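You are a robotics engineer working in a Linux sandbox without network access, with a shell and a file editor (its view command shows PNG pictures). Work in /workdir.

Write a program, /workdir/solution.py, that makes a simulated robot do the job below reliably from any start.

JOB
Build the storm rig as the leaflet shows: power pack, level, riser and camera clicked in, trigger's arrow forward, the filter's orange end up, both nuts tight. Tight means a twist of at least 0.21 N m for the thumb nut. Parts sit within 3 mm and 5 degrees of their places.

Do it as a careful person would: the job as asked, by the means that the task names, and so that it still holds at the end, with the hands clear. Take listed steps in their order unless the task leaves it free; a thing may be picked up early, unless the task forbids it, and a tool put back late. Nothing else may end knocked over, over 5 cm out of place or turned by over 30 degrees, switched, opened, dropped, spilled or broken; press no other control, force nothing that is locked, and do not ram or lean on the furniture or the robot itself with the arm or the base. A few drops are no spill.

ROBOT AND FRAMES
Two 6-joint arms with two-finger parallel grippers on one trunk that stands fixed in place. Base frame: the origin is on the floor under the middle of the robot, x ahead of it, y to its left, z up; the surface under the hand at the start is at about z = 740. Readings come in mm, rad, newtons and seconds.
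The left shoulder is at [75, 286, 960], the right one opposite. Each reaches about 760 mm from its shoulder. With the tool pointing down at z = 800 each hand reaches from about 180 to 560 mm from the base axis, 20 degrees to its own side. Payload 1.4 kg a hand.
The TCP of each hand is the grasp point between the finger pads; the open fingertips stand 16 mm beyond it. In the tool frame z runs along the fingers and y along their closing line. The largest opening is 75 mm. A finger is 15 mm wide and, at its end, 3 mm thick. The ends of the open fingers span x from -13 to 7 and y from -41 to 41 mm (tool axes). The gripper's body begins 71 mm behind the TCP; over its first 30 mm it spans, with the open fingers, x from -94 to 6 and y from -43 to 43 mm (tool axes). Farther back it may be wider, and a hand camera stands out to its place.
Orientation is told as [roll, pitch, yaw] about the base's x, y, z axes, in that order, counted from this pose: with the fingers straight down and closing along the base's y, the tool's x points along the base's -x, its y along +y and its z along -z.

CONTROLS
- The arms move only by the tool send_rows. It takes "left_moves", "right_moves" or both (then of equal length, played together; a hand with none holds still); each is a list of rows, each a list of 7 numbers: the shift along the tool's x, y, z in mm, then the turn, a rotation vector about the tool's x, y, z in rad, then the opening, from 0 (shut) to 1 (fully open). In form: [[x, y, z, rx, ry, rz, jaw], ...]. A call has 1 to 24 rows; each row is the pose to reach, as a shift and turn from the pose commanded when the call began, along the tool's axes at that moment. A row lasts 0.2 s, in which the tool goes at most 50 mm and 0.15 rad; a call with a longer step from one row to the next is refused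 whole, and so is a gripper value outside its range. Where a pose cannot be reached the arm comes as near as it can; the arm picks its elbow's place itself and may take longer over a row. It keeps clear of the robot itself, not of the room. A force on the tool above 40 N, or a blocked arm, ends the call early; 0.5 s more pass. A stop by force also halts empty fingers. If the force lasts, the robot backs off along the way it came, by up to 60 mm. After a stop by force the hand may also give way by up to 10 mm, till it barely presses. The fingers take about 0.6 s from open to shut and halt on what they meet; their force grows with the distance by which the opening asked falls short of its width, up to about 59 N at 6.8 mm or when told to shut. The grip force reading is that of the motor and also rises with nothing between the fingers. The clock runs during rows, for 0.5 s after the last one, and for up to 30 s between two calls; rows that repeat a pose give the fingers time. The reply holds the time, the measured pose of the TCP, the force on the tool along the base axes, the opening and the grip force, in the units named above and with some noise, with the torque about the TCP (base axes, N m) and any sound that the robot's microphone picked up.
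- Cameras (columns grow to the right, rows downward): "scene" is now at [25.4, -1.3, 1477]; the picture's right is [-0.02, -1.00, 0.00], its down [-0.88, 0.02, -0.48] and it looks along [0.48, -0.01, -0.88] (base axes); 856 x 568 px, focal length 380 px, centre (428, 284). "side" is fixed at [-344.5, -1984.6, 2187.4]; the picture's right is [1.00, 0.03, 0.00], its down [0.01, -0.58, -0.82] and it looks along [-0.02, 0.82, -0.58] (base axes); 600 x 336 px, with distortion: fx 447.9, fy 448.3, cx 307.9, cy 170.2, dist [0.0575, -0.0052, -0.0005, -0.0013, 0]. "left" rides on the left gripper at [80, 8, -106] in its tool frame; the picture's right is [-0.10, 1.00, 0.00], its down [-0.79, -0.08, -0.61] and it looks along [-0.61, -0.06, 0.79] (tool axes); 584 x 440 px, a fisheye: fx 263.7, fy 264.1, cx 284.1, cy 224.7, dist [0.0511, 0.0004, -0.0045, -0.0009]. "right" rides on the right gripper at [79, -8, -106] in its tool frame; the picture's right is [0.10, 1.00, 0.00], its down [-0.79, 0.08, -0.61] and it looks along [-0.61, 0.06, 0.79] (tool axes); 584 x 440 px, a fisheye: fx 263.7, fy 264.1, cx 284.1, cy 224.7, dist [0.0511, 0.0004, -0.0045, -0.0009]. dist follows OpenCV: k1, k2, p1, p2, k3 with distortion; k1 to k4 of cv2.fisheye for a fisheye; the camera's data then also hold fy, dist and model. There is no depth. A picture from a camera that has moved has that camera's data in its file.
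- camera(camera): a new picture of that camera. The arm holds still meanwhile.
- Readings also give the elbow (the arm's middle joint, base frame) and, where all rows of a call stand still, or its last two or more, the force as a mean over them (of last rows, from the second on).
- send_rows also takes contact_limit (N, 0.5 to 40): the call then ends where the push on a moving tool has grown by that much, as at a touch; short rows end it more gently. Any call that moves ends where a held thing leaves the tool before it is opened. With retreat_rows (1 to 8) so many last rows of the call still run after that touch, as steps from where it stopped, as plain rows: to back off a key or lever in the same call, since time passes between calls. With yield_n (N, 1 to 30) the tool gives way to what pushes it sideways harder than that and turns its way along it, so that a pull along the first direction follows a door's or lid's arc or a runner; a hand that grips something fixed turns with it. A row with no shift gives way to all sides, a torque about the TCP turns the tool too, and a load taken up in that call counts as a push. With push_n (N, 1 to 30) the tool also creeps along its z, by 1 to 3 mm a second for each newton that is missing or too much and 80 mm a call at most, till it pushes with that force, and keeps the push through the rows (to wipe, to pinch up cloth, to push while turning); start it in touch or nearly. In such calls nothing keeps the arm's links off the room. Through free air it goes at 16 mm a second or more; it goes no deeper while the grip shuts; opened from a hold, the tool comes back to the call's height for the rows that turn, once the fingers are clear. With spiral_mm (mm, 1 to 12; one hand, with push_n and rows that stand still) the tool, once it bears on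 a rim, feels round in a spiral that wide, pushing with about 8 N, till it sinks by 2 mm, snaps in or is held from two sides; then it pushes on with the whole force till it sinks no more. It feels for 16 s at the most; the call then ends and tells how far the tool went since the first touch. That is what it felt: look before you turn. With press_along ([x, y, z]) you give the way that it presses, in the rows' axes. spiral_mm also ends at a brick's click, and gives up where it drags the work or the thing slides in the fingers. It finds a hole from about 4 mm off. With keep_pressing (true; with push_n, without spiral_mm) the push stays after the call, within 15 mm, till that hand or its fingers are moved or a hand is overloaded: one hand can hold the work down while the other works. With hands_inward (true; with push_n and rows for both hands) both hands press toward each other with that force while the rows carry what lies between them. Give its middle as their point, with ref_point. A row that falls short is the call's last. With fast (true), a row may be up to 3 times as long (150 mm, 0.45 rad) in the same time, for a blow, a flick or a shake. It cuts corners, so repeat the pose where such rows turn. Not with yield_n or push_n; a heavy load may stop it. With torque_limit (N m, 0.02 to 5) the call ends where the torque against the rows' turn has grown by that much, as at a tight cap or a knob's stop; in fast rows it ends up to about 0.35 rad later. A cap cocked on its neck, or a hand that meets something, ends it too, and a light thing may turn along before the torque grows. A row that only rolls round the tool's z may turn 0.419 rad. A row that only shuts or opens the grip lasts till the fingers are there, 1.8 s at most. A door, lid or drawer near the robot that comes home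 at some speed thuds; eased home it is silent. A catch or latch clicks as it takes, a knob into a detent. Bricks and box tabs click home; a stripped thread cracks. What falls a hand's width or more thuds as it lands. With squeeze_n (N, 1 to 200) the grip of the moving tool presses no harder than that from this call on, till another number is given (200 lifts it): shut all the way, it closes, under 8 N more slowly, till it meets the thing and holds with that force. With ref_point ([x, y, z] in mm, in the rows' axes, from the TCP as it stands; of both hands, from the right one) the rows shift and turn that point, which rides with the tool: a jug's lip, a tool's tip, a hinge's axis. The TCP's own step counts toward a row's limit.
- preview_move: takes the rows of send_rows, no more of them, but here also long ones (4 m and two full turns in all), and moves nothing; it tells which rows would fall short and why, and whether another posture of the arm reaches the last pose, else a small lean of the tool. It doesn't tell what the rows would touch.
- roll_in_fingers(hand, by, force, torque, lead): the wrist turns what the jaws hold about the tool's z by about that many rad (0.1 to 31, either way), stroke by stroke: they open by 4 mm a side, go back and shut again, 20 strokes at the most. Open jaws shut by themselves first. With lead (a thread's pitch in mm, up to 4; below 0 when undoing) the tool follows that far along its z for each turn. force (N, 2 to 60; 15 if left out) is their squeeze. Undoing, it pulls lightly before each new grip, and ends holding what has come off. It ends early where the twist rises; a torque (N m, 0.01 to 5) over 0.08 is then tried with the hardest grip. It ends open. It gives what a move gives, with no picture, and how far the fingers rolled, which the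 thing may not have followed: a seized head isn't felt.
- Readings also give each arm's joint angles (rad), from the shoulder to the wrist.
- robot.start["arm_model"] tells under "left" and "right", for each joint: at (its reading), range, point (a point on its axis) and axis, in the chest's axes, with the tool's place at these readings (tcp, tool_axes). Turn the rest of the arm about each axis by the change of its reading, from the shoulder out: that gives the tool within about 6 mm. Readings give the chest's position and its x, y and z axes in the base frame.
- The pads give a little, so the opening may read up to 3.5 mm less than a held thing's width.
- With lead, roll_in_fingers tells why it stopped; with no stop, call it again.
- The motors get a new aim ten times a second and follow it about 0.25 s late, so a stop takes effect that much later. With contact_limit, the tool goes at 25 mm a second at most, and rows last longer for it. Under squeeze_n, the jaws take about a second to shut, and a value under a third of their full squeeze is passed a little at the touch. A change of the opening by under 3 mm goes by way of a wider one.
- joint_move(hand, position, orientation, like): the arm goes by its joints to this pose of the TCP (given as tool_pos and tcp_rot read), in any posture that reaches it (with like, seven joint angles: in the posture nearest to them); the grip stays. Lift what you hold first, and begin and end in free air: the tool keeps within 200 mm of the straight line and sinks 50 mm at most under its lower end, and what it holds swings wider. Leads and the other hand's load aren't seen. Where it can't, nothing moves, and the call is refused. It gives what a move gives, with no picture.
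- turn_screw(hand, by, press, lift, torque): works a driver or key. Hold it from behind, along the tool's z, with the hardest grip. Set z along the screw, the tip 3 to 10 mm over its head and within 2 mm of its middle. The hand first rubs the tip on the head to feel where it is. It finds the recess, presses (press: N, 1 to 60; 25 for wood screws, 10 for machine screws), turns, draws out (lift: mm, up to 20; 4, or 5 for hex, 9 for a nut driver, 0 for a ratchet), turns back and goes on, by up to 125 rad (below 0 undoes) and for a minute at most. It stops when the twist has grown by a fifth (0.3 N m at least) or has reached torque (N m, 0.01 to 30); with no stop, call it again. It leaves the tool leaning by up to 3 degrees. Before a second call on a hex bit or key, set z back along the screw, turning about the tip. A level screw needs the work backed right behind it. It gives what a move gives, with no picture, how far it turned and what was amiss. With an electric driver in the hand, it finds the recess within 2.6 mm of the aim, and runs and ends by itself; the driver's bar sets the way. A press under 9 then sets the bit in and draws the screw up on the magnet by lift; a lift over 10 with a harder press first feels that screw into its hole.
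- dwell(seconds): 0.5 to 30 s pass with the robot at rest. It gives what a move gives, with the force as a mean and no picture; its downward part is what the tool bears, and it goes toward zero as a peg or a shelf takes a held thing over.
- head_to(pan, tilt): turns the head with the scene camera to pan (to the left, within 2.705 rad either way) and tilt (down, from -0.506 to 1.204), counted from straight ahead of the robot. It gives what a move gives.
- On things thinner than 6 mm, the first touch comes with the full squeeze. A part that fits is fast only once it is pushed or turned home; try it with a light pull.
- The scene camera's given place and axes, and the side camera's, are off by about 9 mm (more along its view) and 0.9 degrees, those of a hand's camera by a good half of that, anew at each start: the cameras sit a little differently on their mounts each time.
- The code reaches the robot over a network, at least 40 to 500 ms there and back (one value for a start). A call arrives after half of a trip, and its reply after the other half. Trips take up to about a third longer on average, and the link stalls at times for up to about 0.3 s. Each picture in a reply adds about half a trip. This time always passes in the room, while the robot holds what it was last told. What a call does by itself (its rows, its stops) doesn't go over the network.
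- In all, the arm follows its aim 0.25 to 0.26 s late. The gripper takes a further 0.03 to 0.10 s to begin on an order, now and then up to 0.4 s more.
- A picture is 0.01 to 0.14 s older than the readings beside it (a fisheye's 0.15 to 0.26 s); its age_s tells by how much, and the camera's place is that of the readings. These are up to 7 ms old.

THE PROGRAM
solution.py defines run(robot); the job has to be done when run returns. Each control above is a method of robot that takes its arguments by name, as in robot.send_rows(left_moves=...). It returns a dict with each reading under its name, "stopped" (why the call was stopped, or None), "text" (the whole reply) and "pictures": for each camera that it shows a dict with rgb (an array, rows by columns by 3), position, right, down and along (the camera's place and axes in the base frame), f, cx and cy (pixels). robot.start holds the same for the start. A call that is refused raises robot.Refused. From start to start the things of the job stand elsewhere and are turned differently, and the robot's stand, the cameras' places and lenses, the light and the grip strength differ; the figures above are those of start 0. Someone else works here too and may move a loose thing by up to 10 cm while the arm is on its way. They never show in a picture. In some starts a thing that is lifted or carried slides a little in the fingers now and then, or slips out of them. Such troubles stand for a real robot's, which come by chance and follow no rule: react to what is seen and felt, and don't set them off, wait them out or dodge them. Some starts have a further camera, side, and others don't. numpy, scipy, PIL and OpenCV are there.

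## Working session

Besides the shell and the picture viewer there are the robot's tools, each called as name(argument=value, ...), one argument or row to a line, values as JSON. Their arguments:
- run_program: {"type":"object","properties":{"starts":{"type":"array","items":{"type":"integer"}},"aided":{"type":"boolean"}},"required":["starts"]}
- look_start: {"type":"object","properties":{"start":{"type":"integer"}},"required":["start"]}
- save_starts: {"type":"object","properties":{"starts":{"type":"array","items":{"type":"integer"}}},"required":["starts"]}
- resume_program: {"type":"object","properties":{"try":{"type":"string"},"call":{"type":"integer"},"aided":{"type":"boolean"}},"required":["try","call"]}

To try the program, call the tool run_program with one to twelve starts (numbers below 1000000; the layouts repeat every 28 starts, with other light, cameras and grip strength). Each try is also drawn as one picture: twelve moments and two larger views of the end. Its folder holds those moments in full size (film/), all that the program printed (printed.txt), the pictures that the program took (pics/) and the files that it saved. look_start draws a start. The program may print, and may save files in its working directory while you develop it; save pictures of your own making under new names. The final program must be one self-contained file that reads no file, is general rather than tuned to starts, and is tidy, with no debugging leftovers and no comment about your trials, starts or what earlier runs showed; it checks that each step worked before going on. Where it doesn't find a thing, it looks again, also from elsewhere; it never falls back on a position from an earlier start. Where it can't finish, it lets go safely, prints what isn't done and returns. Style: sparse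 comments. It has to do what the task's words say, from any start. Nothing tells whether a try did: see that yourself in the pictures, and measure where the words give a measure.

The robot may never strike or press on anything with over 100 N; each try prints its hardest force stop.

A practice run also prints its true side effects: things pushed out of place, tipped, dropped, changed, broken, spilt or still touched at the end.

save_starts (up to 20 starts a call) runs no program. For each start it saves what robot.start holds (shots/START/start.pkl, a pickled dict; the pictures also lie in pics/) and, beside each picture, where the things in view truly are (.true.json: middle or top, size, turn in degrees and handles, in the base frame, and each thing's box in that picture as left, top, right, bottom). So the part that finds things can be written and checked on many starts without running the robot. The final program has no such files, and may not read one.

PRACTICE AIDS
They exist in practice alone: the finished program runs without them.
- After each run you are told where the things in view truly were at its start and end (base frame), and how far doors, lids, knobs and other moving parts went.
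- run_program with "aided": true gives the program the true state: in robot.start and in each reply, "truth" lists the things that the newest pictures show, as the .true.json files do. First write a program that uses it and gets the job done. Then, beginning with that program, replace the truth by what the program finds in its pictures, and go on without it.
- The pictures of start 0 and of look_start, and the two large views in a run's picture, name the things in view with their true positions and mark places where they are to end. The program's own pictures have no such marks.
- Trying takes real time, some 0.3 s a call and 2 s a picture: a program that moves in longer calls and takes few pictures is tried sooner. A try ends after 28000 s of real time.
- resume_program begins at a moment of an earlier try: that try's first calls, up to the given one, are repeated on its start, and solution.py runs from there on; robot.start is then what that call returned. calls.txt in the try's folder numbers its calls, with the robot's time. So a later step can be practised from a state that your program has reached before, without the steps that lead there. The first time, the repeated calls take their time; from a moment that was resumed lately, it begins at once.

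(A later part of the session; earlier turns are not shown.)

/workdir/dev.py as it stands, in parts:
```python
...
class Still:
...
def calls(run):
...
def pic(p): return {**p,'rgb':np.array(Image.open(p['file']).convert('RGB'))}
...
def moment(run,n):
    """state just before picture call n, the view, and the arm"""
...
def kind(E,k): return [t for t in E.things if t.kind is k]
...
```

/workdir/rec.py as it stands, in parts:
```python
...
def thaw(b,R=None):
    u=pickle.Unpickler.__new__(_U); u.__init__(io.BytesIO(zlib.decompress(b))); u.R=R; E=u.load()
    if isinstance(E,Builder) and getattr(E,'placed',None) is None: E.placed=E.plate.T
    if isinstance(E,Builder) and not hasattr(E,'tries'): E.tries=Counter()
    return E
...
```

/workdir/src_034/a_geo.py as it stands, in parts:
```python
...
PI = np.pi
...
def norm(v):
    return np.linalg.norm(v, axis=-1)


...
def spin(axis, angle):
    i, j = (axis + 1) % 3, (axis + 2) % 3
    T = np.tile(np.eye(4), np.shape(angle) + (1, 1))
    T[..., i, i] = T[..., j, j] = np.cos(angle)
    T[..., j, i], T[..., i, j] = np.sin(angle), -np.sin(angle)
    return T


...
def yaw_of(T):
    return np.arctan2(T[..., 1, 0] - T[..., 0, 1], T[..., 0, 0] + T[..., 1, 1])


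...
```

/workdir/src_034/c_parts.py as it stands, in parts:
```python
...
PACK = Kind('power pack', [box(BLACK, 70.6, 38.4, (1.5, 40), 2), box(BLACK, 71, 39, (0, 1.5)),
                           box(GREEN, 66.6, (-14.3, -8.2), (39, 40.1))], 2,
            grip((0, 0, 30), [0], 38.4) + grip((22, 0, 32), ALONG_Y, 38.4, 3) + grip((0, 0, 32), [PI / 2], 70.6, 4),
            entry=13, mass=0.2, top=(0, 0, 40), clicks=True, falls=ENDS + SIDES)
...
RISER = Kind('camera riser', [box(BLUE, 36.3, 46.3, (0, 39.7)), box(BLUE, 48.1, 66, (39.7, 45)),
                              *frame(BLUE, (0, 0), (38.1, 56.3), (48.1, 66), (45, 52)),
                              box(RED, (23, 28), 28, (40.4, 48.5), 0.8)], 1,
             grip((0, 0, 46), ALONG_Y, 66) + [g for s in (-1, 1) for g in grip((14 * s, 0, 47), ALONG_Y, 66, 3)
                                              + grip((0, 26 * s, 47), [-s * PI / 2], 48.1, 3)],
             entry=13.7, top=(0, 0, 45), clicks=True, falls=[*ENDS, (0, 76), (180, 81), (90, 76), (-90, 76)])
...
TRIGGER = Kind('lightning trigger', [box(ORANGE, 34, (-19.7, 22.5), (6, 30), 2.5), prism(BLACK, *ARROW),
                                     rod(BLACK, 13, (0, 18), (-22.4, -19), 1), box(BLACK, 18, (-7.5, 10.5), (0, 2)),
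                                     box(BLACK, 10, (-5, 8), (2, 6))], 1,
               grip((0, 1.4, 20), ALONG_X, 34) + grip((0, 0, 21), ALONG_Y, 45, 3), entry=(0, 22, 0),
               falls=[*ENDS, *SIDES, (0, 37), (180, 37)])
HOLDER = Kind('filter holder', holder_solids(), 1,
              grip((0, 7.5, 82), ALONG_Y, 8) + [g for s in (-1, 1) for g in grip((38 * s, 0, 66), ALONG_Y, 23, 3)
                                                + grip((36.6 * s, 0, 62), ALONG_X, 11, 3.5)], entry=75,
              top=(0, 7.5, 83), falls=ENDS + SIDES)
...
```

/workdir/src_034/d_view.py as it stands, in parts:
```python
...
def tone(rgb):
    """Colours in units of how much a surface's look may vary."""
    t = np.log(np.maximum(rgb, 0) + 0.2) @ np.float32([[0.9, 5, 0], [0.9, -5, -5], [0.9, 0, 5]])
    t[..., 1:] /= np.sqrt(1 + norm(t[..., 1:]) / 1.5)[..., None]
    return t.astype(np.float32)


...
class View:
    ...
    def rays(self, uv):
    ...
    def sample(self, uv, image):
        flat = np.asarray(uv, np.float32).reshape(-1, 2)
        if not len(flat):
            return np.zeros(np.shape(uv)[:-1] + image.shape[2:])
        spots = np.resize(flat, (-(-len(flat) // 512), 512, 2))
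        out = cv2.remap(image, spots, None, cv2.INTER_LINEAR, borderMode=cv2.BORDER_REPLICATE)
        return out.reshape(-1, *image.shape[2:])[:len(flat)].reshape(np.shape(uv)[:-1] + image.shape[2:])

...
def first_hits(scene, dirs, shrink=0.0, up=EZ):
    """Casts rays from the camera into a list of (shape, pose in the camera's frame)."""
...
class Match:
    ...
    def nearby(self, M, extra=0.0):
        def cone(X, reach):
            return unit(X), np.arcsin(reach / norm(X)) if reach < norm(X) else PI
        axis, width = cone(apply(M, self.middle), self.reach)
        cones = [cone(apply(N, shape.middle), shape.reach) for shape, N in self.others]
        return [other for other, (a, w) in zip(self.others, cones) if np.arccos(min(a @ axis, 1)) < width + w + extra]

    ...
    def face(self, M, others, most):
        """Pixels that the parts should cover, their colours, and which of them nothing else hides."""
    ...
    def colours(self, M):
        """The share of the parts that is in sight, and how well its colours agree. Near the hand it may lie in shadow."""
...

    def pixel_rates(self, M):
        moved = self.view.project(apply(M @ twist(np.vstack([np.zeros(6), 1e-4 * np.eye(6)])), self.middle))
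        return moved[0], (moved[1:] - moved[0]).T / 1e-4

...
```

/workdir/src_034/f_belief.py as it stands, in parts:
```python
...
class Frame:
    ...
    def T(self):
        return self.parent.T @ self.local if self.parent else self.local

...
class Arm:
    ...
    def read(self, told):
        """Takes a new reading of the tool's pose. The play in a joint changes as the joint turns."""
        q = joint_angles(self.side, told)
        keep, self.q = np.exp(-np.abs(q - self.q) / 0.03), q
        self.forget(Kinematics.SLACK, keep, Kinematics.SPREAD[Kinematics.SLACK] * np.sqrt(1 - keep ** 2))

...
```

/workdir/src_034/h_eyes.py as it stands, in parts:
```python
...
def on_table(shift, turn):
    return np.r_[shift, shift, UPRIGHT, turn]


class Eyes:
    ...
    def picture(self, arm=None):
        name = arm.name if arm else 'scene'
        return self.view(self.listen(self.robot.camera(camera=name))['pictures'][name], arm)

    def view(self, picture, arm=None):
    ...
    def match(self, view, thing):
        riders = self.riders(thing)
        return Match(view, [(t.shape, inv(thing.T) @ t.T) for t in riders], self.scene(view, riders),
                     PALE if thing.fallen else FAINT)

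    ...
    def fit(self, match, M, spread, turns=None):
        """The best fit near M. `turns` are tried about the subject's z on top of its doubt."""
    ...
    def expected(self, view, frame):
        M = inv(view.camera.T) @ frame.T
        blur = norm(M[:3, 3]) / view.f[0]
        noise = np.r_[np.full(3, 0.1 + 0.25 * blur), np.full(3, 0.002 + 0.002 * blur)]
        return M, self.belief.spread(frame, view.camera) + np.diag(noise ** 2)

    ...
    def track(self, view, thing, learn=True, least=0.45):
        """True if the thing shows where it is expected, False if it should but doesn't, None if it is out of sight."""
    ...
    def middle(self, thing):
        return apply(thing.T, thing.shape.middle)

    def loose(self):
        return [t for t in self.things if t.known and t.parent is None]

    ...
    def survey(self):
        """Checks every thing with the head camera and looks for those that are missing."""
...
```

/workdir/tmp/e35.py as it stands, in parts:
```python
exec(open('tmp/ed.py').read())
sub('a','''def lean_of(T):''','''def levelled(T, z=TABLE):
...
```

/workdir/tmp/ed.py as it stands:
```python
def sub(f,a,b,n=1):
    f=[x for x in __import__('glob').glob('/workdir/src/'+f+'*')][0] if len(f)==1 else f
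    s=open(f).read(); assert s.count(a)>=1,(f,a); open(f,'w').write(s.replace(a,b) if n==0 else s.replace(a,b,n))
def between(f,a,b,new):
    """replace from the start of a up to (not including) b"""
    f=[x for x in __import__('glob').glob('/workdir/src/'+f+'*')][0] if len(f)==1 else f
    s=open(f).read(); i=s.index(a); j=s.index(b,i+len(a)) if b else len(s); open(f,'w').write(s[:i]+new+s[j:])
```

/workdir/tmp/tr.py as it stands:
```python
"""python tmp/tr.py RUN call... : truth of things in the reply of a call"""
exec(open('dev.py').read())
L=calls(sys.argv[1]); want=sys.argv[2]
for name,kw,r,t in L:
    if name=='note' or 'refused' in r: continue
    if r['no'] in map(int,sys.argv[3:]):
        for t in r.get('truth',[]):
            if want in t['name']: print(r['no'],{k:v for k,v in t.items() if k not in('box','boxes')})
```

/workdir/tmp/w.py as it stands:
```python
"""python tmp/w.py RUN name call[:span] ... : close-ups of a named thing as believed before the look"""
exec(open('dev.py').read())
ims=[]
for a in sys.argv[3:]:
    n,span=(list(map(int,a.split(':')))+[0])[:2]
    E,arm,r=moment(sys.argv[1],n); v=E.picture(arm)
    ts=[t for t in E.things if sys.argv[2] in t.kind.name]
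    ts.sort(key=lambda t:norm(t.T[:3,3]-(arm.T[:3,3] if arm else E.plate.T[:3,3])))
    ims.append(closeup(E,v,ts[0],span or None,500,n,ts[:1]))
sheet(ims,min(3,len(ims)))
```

View /workdir/tmp/m.png

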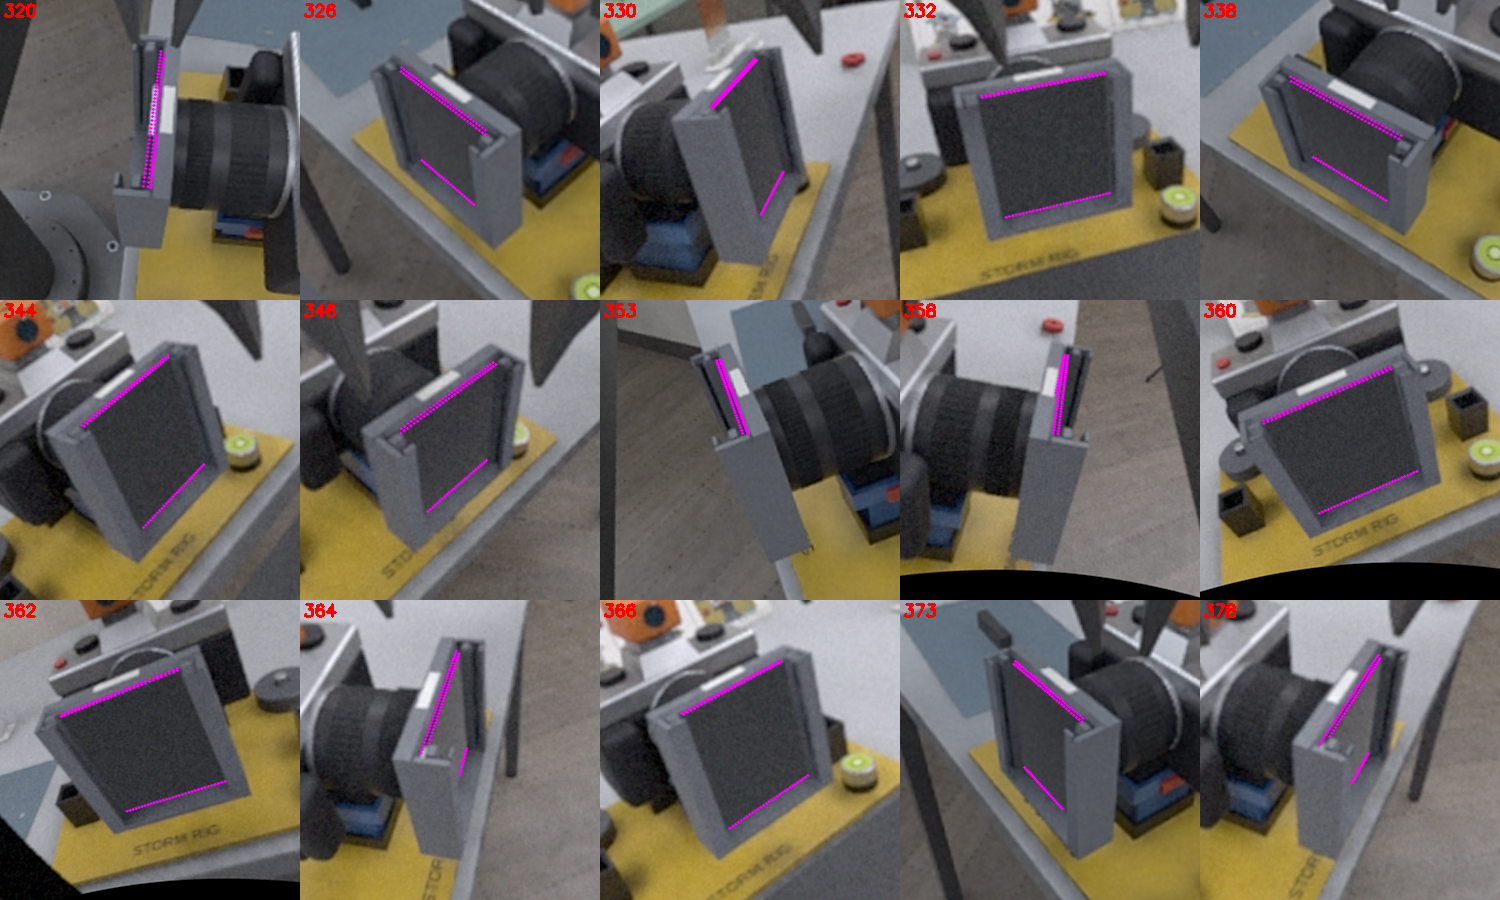

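```bash
cd /workdir && python show.py 034_start78 1 0 260 | grep -iE "rise|step|PRINT" | cut -c1-200 | head -50; python tmp/tr.py 034_start78 riser $(seq 0 8 260) | cut -c1-150 | awk '{k=$6$7$8$14; if(k!=p)print; p=k}'
```

```text
4 survey +plat +roof +leaf +rise +nut +nut +leve +trig -stan +came -stan +pack +weig +weig +hold +stan +stan
18 look plat0.90/14 came0.85/2 rise0.76/2
22 look came0.82/3 rise0.84/4 stan0.56/1 hold0.83/1 leve0.78/12 filt0.69/6 filt0.68/0
24 look came0.65/0 stan0.69/9 hold0.86/2 rise0.88/1 trig0.78/2 filt0.80/7 filt0.86/3
25 survey plat0.92/1 roof0.99/1 leaf0.89/11 rise0.84/1 nut0.92/5 nut0.95/0 leve0.87/1 trig0.85/1 came0.88/1 pack0.82/3 weig0.96/1 weig0.94/7 hold0.92/0
87 look came0.84/3 pack0.51/0 stan0.65/2 hold0.85/1 rise0.84/0 filt0.97/0 filt0.67/2
89 look plat0.88/1 came0.74/2 stan0.82/1 rise0.83/1 weig0.95/1 post0.88/1
92 look plat0.85/1 came0.73/1 stan0.87/1 rise0.78/1 weig0.97/1 post0.94/0
114 step 0 bubble level right 30.0 1.7 False
116 look rise0.72/3 hold0.92/2 leve0.80/7 nut0.82/4
119 look rise0.76/5 hold0.78/11 leve0.84/5
140 step 1 power pack right 0.0 0.3 False
143 look came0.81/3 pack0.52/1 stan0.57/1 hold0.81/0 rise0.82/0 filt0.97/0 filt0.59/0
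164 step 2 round weight left 0.0 1.3 False
189 step 3 round weight left 20.0 1.8 False
217 step 4 camera riser right 20.0 1.3 True
221 look came0.80/6 stan0.74/2 rise0.75/2 hold0.77/2 filt0.71/3
223 look came0.81/2 stan0.73/1 rise0.75/5 hold0.74/1 filt0.87/1
232 held rise0.62/7
237 look rise0.79/2 came0.83/0
237 step 4 camera riser right 0.0 1.0 False
240 look plat0.78/3 rise0.68/2
242 look rise0.65/1
248 held rise0.48/4
252 held rise0.52/0
254 held rise0.49/0
258 held rise0.54/0
0 {'name': 'camera riser', 'centre': [545.0, -494.0, 766.0], 'size': [52.0, 66.0, 52.0], 'yaw': 161.0, 'tilt': 0, 'foot_top_z': [740.0, 792.0]}
232 {'name': 'camera riser', 'centre': [456.0, -278.0, 792.0], 'size': [52.0, 66.0, 52.0], 'yaw': 96.0, 'tilt': 1, 'foot_top_z': [765.0, 818.0]}
240 {'name': 'camera riser', 'centre': [455.0, -275.0, 766.0], 'size': [52.0, 66.0, 52.0], 'yaw': 96.0, 'tilt': 0, 'foot_top_z': [740.0, 792.0]}
248 {'name': 'camera riser', 'centre': [288.0, -36.0, 811.0], 'size': [52.0, 66.0, 52.0], 'yaw': 83.0, 'tilt': 0, 'foot_top_z': [785.0, 837.0]}
256 {'name': 'camera riser', 'centre': [292.0, -35.0, 776.0], 'size': [52.0, 66.0, 52.0], 'yaw': 84.0, 'tilt': 0, 'foot_top_z': [750.0, 802.0]}
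```

```bash
cd /workdir && python tmp/w.py 034_start78 'riser' 22:120 24:120 116:120 221:120 237:120 242:120; cat > tmp/t2.py <<'EOF'
exec(open('dev.py').read())
for n in (4,18,22,24,116,221,223,237,240,242):
    E,arm,r=moment('034_start78',n); v=E.picture(arm); t=kind(E,RISER)[0]
    if not t.known: E.survey()
    m=E.match(v,t); M,S=E.expected(v,t)
    a=E.fit(m,M,S); b=E.fit(m,M@spin(2,PI),S+np.diag([2,2,0,0,0,0.]))
    print(n,t.examined,round(np.degrees(yaw_of(t.T))),round(a.merit,2),np.round(m.colours(a.M),2),'flipped',round(b.merit,2),np.round(m.colours(b.M),2),round(norm(M[:3,3])))
EOF
python tmp/t2.py; sed -n 1,112p src/d_view.py
```

```text
4 False -19 0.83 [1.   0.82] flipped 0.82 [1.   0.86] 1026
18 False -20 0.43 [0.62 0.57] flipped 0.49 [0.62 0.63] 442
22 False -20 0.85 [0.97 0.86] flipped 0.88 [0.97 0.89] 291
24 True -19 0.89 [1.   0.85] flipped 0.92 [1.   0.91] 304
116 True -19 0.72 [1.   0.81] flipped 0.77 [1.   0.87] 275
221 True -20 0.75 [1.   0.85] flipped 0.81 [1.  0.9] 220
223 True -20 0.74 [1.   0.79] flipped 0.78 [1.   0.85] 191
237 True -84 0.79 [1.   0.82] flipped 0.83 [1.   0.89] 217
240 True -84 0.68 [1.   0.82] flipped 0.77 [1.   0.86] 228
242 True -84 0.65 [1.   0.81] flipped 0.78 [1.   0.83] 199
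# ---------------------------------------------------------------- pictures

FAINT, PALE = 0.2, 0.7


def told_pose(picture):
    axes = np.array([picture[k] for k in ('right', 'down', 'along')]).T
    return pose(picture['position'], Rotation.from_matrix(axes).as_matrix())


def tone(rgb):
    """Colours in units of how much a surface's look may vary."""
    t = np.log(np.maximum(rgb, 0) + 0.2) @ np.float32([[0.9, 5, 0], [0.9, -5, -5], [0.9, 0, 5]])
    t[..., 1:] /= np.sqrt(1 + norm(t[..., 1:]) / 1.5)[..., None]
    return t.astype(np.float32)


def likeness(a, b):
    return np.exp(-0.5 * ((a - b) ** 2).sum(-1))


class View:
    """One picture, with its colours scaled so that the table is a neutral 1."""

    def __init__(self, picture, camera):
        self.camera = camera
        self.f = np.array([picture['f'], picture.get('fy', picture['f'])])
        self.c = np.array([picture['cx'], picture['cy']])
        self.fisheye = np.array(picture['dist']) if picture.get('model') == 'fisheye' else None
        self.raw = np.asarray(picture['rgb'], np.float32)
        self.size = np.array(self.raw.shape[1::-1])
        self.blocked = np.zeros(self.raw.shape[:2], np.uint8)
        self.rgb = self.tones = None

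    def balance(self, spots, white):
        """Divides by the table's colour at `spots`, which mostly show it. `white` serves if they are too few."""
        light = 1.0
        if len(spots) > 40:
            logs = np.log(self.sample(spots, cv2.blur(self.raw, (3, 3))) + 1)
            feature = np.c_[logs.mean(1) * 0.25, logs[:, 0] - logs[:, 1], logs[:, 2] - logs[:, 1]]
            crowd = (norm(feature[:, None] - feature) < 0.04).sum(1) * np.exp(2 * logs.min(1))
            like = norm(feature - feature[crowd.argmax()]) < 0.06
            white = np.exp(np.median(logs[like], 0))

            def terms(uv):
                x, y = ((uv - self.c) / 300).T
                return np.stack([1 + 0 * x, x, y, x * x, x * y, y * y], 1)
            A, b = terms(spots[like]), (logs[like] - np.log(white)).mean(1)
            w = np.ones(len(b))
            for _ in range(4):
                k = np.linalg.solve(A.T @ (A * w[:, None]) + np.eye(6), A.T @ (w * b))
                w = 1 / (1 + ((b - A @ k) / 0.03) ** 2)
            coarse = terms(grid(*(np.linspace(0, n, 16) for n in self.size))) @ k
            coarse = np.clip(coarse, (A @ k).min(), (A @ k).max()).reshape(16, 16).T
            light = cv2.resize(np.exp(coarse), tuple(self.size))[..., None]
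        self.rgb = (self.raw / white / light).astype(np.float32)
        self.tones = tone(cv2.GaussianBlur(self.rgb, (0, 0), 0.6))
        return white

    def block(self, X, radii):
        X = apply(inv(self.camera.T), X)
        for uv, x, r in zip(self.project(X), X, radii):
            if x[2] > r:
                cv2.circle(self.blocked, tuple(uv.astype(int).tolist()), int(r * self.f[0] / x[2]) + 3, 1, -1)

    def project(self, X):
        if self.fisheye is None:
            return self.c + self.f * X[..., :2] / np.maximum(X[..., 2:], 1)
        r = np.hypot(X[..., 0], X[..., 1]) + 1e-9
        t = np.minimum(np.arctan2(r, X[..., 2]), 1.5)
        return self.c + self.f * X[..., :2] * (t * np.polyval([*self.fisheye[::-1], 1], t * t) / r)[..., None]

    def rays(self, uv):
        m = (np.asarray(uv, float) - self.c) / self.f
        if self.fisheye is None:
            return unit(np.concatenate([m, np.ones_like(m[..., :1])], -1))
        r = t = norm(m)[..., None] + 1e-9
        for _ in range(5):
            t = r / np.polyval([*self.fisheye[::-1], 1], t * t)
        return np.concatenate([m / r * np.sin(t), np.cos(t)], -1)

    def pixel(self, X):
        return self.project(apply(inv(self.camera.T), X))

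    def sample(self, uv, image):
        flat = np.asarray(uv, np.float32).reshape(-1, 2)
        if not len(flat):
            return np.zeros(np.shape(uv)[:-1] + image.shape[2:])
        spots = np.resize(flat, (-(-len(flat) // 512), 512, 2))
        out = cv2.remap(image, spots, None, cv2.INTER_LINEAR, borderMode=cv2.BORDER_REPLICATE)
        return out.reshape(-1, *image.shape[2:])[:len(flat)].reshape(np.shape(uv)[:-1] + image.shape[2:])

    def shows(self, uv, margin=3):
        inside = ((uv > margin) & (uv < self.size - 1 - margin)).all(-1)
        if self.fisheye is not None:
            inside &= norm(uv - self.c) < 296 - margin
        return inside & (self.sample(uv, self.blocked) == 0)


def first_hits(scene, dirs, shrink=0.0, up=EZ):
    """Casts rays from the camera into a list of (shape, pose in the camera's frame)."""
    best, owner = np.full(len(dirs), np.inf), np.full(len(dirs), -1)
    colour, normal = np.tile([0.92, 0.92, 0.92, 1], (len(dirs), 1)), np.zeros((len(dirs), 3))
    for i, (shape, M) in enumerate(scene):
        t, which, n = shape.cast(-M[:3, 3] @ M[:3, :3], dirs @ M[:3, :3], shrink)
        m = t < best
        best[m], owner[m], colour[m], normal[m] = t[m], i, shape.colours[which[m]], n[m] @ M[:3, :3].T
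    shade = colour[:, 3] + (1 - colour[:, 3]) * np.maximum(normal @ up, 0)
    return best, owner, colour[:, :3] * shade[:, None], normal


def thinned(index, most):
```

View /workdir/tmp/m.png

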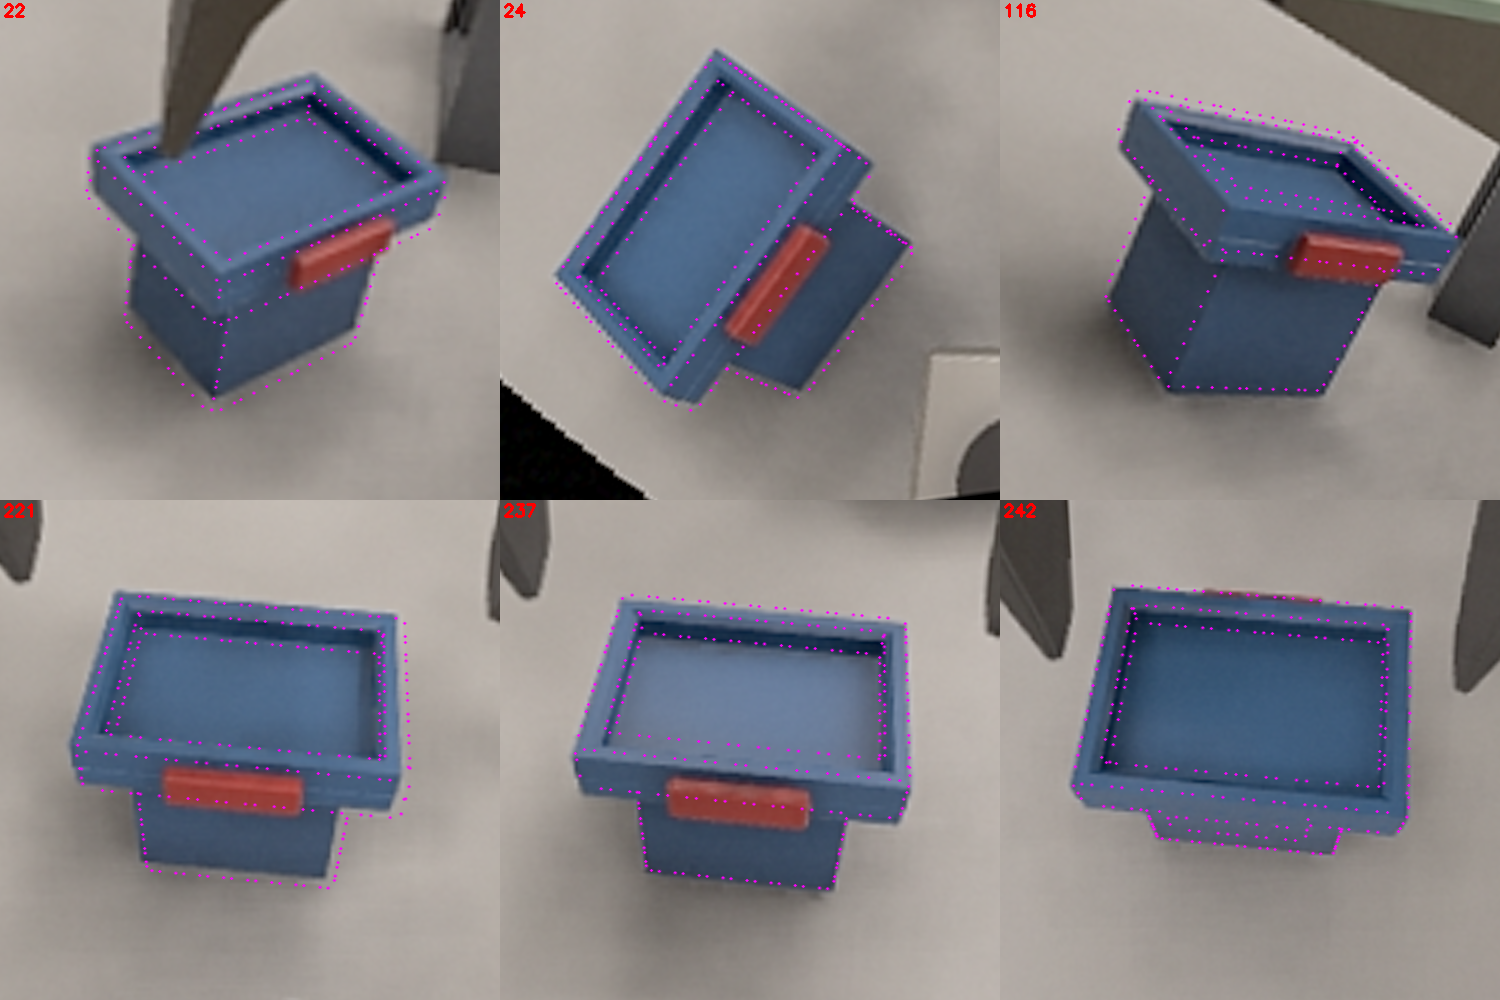

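```bash
cd /workdir && cat tmp/f.py; ls runs/004_start0/pics | head -40; ls pics | head
```

```text
import sys; sys.path.insert(0,'.')
from vis import *
import glob
tl=np.array([754.5,106.5,997]);tr=np.array([793.6,-306.3,997])
u=(tr-tl)/np.linalg.norm(tr-tl); back=np.array([-u[1],u[0],0]); up=0.5*back+np.array([0,0,.866]); a=tl-297*up
fs=sorted(glob.glob('runs/004_start0/pics/0*_right.png'))[1:]
k=0;rows=[]
for v in (225,140,60):
    row=[]
    for s in (380,295,210,125,45):
        p=load(fs[k][:-4]);k+=1
        row.append(rect(p,a+u*(s-55)+up*(v+45),u,-up,110,110,5))
    rows.append(row[::-1])
Image.fromarray(np.vstack([np.hstack(r[:3]) for r in rows])).save('tmp/m.png')
Image.fromarray(np.vstack([np.hstack(r[3:]) for r in rows])).save('tmp/m2.png')
000_left.json
000_left.png
000_right.json
000_right.png
000_scene.json
000_scene.png
000_side.json
000_side.png
004_right.json
004_right.png
007_right.json
007_right.png
009_right.json
009_right.png
011_right.json
011_right.png
013_right.json
013_right.png
016_right.json
016_right.png
018_right.json
018_right.png
020_right.json
020_right.png
022_right.json
022_right.png
025_right.json
025_right.png
027_right.json
027_right.png
029_right.json
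029_right.png
031_right.json
031_right.png
034_right.json
034_right.png
036_right.json
036_right.png
```

```bash
cd /workdir && python tmp/f.py
```

```text
(no output)
```

View /workdir/tmp/m.png

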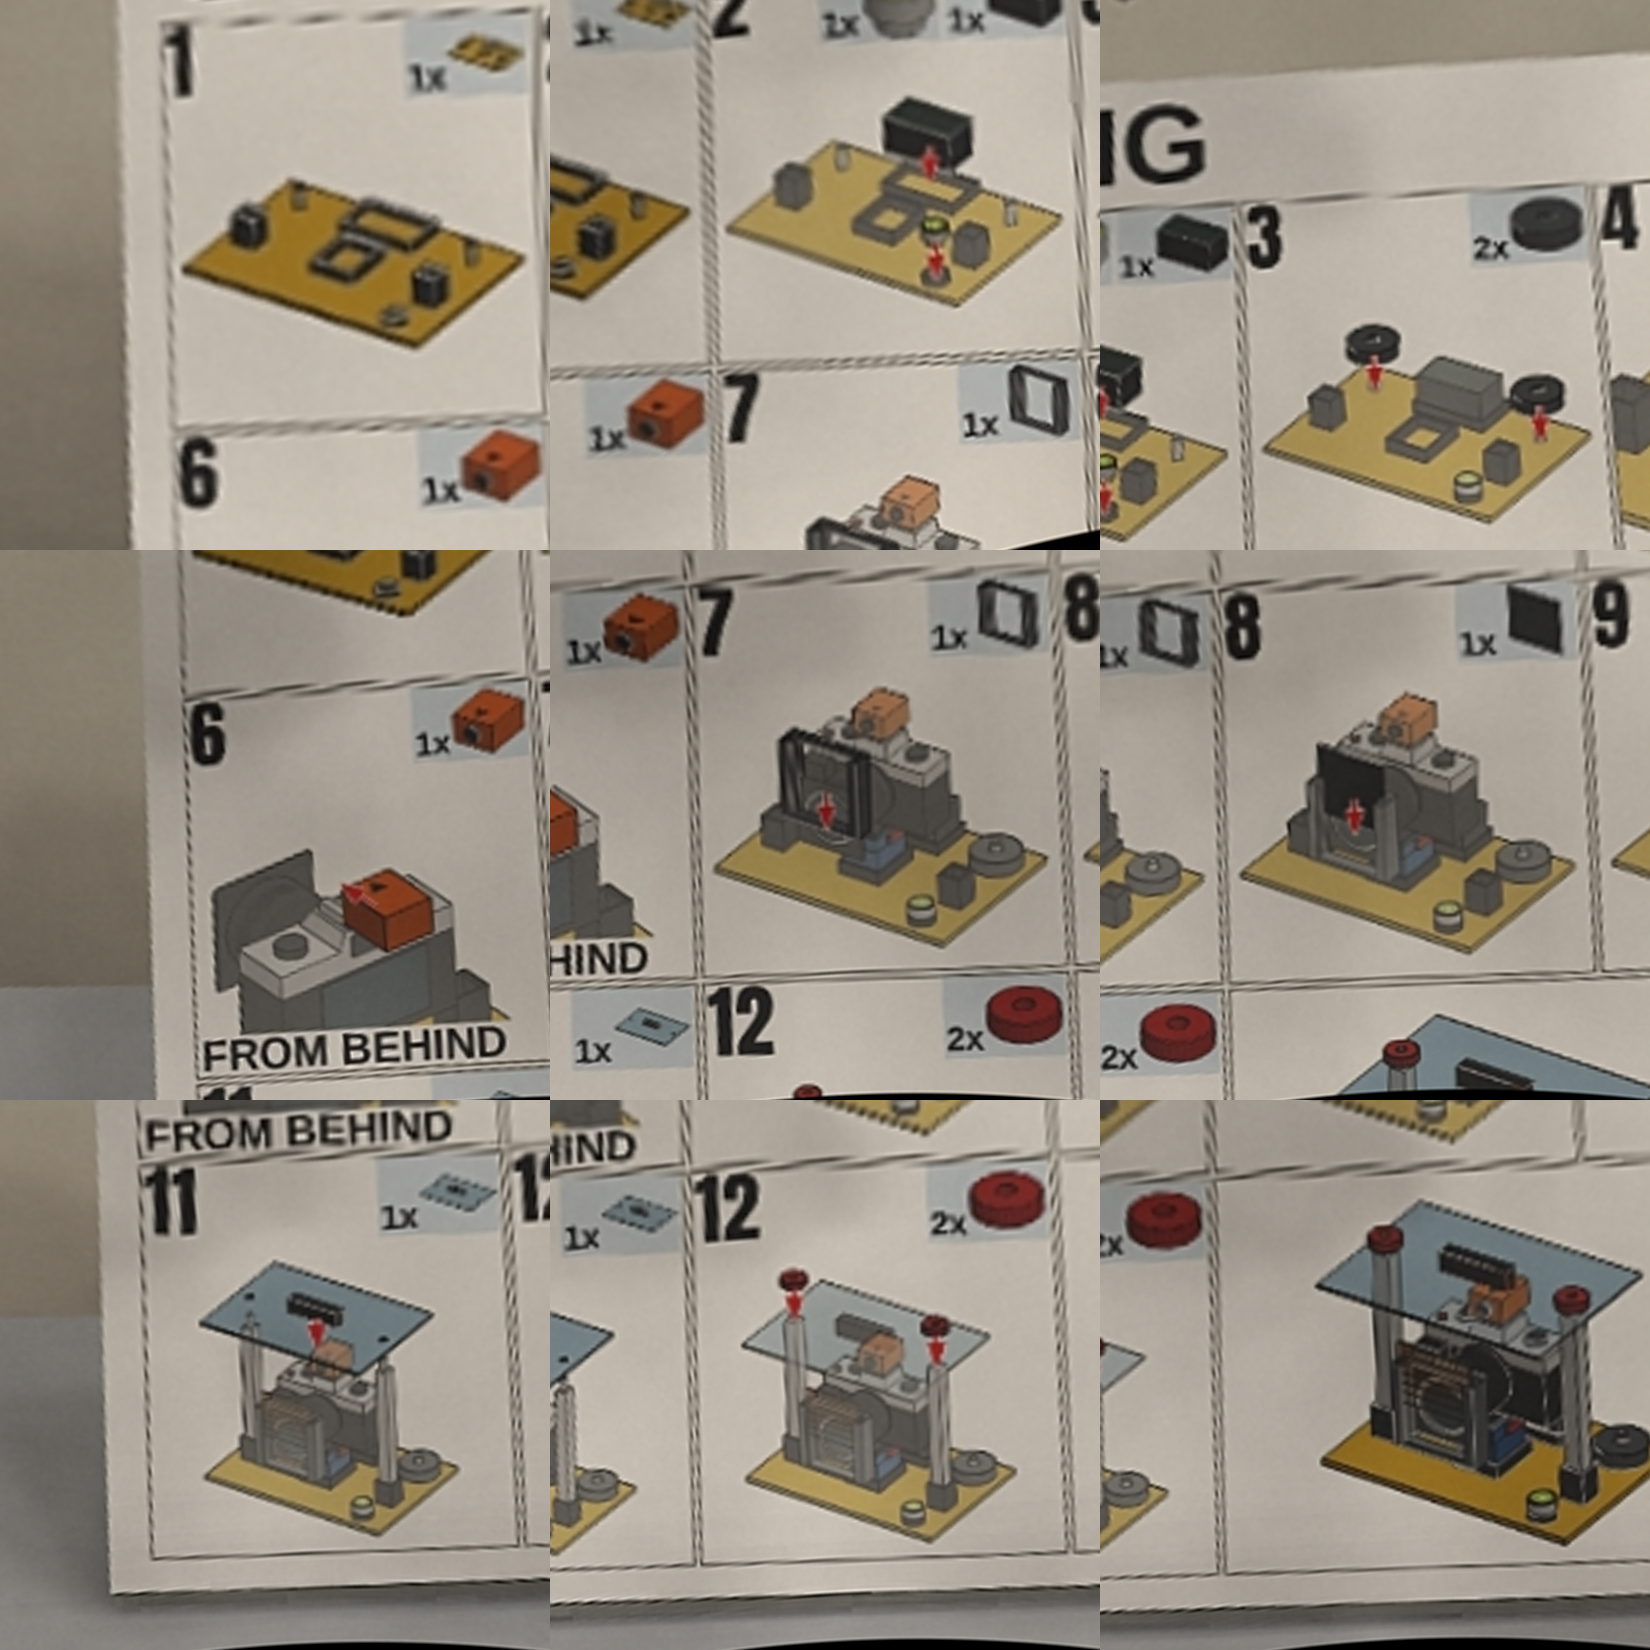

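```bash
cd /workdir && cat > tmp/e36.py <<'EOF'
exec(open('tmp/ed.py').read())
sub('d','''    def pixel_rates(self, M):''','''    def favour(self, M, N):
        """From -1 to 1: how the picture sides with M against N at the pixels where their colours differ widely."""
        others = self.nearby(M)
        uv = np.vstack([uv[free] for uv, _, free in (self.face(P, others, 1500) for P in (M, N))])
        due = [tone(first_hits([(shape, P @ L) for shape, L in self.parts], self.view.rays(uv), up=self.up)[2]) for P in (M, N)]
        shown, apart = self.view.sample(uv, self.view.tones), norm(due[0] - due[1])
        votes = (norm(shown - due[1]) - norm(shown - due[0])) / np.maximum(apart, 1)
        return votes[apart > 1.5].sum() / ((apart > 1.5).sum() + 15), (apart > 1.5).sum()

    def pixel_rates(self, M):''')
EOF
python tmp/e36.py; cat > tmp/t3.py <<'EOF'
exec(open('dev.py').read())
from collections import defaultdict
res=defaultdict(list); tt=0; cnt=0
for run in sys.argv[1:]:
    L=calls(run); state=None
    for name,kw,r,t in L:
        if name=='note':
            if r[0]=='state': state=r[1]
        elif name=='camera' and 'refused' not in r and kw['camera']!='scene' and r['no']<300:
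            E=thaw(state,Still(None)); arm={a.name:a for a in E.arms}[kw['camera']]
            ts=[t for t in E.loose() if t.kind in (RISER,PACK,TRIGGER,HOLDER) and not t.fallen and norm(E.middle(t)-arm.camera.T[:3,3])<340]
            if not ts: continue
            v=E.view(pic(r['pictures'][arm.name]),arm)
            for th in ts:
                tr=[u for u in r['truth'] if u['name']==th.kind.name]
                if not tr or not E.track(v,th): continue
                ok=np.cos(yaw_of(th.T)-np.radians(tr[0]['yaw']))>0
                t0=time.time(); m=E.match(v,th); M,S=E.expected(v,th)
                N=E.fit(m,M@spin(2,PI),S+np.diag(on_table(2,.01)**2)).M
                f,n=m.favour(M,N); tt+=time.time()-t0; cnt+=1
                res[th.kind.name].append((round(f*(1 if ok else -1),2),int(n),run[-2:],r['no']))
for k,v in res.items():
    v.sort(); f=np.array([x[0] for x in v]); print(k,len(v),np.percentile(f,[0,5,25,50,75]).round(2),[(float(a),*b) for a,*b in v[:6]])
print(tt/cnt)
EOF
(python tmp/t3.py 034_start{67,69,71,72,73,74} > tmp/o1.txt 2>&1 &  python tmp/t3.py 034_start{76,77,78,79,80,82} > tmp/o2.txt 2>&1; wait); cat tmp/o1.txt tmp/o2.txt
```

```text
camera riser 51 [-0.09  0.04  0.45  0.57  0.74] [(-0.09, 48, '74', 18), (0.01, 8, '72', 19), (0.02, 6, '73', 51), (0.06, 2, '72', 66), (0.3, 84, '73', 94), (0.36, 103, '73', 18)]
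power pack 31 [-0.06 -0.    0.27  0.52  0.68] [(-0.06, 2, '72', 28), (-0.01, 55, '67', 127), (0.0, 0, '67', 116), (-0.0, 116, '67', 124), (0.01, 1, '67', 56), (0.07, 13, '67', 92)]
lightning trigger 65 [-0.29 -0.02  0.19  0.29  0.44] [(-0.29, 32, '71', 137), (-0.18, 10, '71', 133), (-0.03, 2, '73', 16), (-0.02, 130, '71', 216), (-0.01, 225, '71', 90), (-0.01, 259, '71', 222)]
filter holder 41 [-0.1   0.05  0.18  0.42  0.62] [(-0.1, 24, '73', 294), (-0.06, 33, '73', 296), (0.05, 4, '67', 264), (0.06, 288, '69', 256), (0.08, 38, '71', 102), (0.11, 30, '71', 242)]
0.061670484695028754
power pack 50 [0.11 0.23 0.48 0.64 0.76] [(0.11, 243, '79', 108), (0.13, 314, '79', 104), (0.16, 329, '79', 121), (0.32, 270, '79', 95), (0.33, 65, '77', 31), (0.33, 609, '77', 26)]
camera riser 94 [-0.07  0.06  0.43  0.59  0.66] [(-0.07, 11, '77', 189), (-0.03, 43, '79', 16), (0.0, 2, '76', 57), (0.01, 12, '77', 192), (0.06, 5, '77', 184), (0.06, 9, '77', 180)]
lightning trigger 82 [-0.25 -0.07  0.19  0.36  0.58] [(-0.25, 13, '80', 42), (-0.24, 9, '80', 70), (-0.21, 13, '78', 282), (-0.14, 201, '79', 146), (-0.07, 15, '80', 105), (-0.01, 2, '78', 60)]
filter holder 55 [-0.13  0.    0.21  0.42  0.63] [(-0.13, 13, '79', 95), (-0.07, 9, '77', 24), (-0.02, 34, '77', 246), (0.01, 8, '76', 254), (0.02, 24, '80', 105), (0.04, 5, '77', 196)]
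0.06208009058046171
```

```bash
cd /workdir && sed -i 's/N=E.fit(m,M@spin(2,PI),S+np.diag(on_table(2,.01)\*\*2)).M/A,B=(E.fit(m,P,S+np.diag(on_table(2,.01)**2)) for P in (M,M@spin(2,PI)))/; s/f,n=m.favour(M,N); /f,n=m.favour(A.M,B.M); n=100*f; f+=4*(A.merit-B.merit); /' tmp/t3.py; (python tmp/t3.py 034_start{67,69,71,72,73,74} > tmp/o1.txt 2>&1 &  python tmp/t3.py 034_start{76,77,78,79,80,82} > tmp/o2.txt 2>&1; wait); cat tmp/o1.txt tmp/o2.txt
```

```text
camera riser 51 [0.   0.34 0.82 0.98 1.32] [(0.0, 0, '72', 66), (0.01, 0, '73', 51), (0.07, 7, '72', 19), (0.61, 45, '71', 20), (0.66, 51, '69', 23), (0.69, 42, '67', 264)]
power pack 31 [-0.1  -0.    0.94  1.53  1.9 ] [(-0.1, 0, '67', 92), (-0.01, 0, '67', 116), (0.0, 0, '67', 56), (0.0, 0, '72', 28), (0.13, 8, '67', 124), (0.47, 5, '67', 127)]
lightning trigger 65 [-0.3   0.07  0.65  0.98  1.35] [(-0.3, 0, '71', 224), (-0.26, -19, '71', 133), (-0.22, -24, '71', 137), (0.0, 0, '73', 16), (0.37, 2, '71', 216), (0.37, 17, '71', 113)]
filter holder 41 [-0.05  0.16  0.95  1.27  1.85] [(-0.05, -5, '67', 264), (-0.01, -5, '73', 294), (0.16, -11, '73', 296), (0.61, 13, '67', 262), (0.71, 14, '71', 102), (0.74, 45, '67', 135)]
0.09905439615249634
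power pack 50 [0.23 0.59 1.33 1.69 1.93] [(0.23, 13, '79', 104), (0.24, 8, '79', 108), (0.49, 15, '79', 121), (0.71, 31, '79', 95), (0.97, 65, '79', 126), (0.99, 48, '77', 48)]
camera riser 94 [-0.05  0.1   0.62  0.84  0.98] [(-0.05, 2, '79', 78), (-0.0, 0, '76', 57), (-0.0, 1, '77', 189), (0.01, 0, '77', 192), (0.07, 3, '79', 75), (0.12, 41, '79', 112)]
lightning trigger 82 [-0.29  0.    0.64  1.14  1.6 ] [(-0.29, -21, '78', 282), (-0.08, 23, '82', 89), (-0.06, 0, '80', 70), (-0.02, 1, '78', 60), (0.0, -14, '79', 146), (0.02, 0, '80', 42)]
filter holder 55 [-0.01  0.15  0.98  1.47  1.84] [(-0.01, 0, '77', 22), (-0.0, 0, '77', 196), (0.07, -1, '76', 254), (0.18, 4, '76', 251), (0.24, 3, '77', 246), (0.37, 26, '78', 287)]
0.09531224834537166
```

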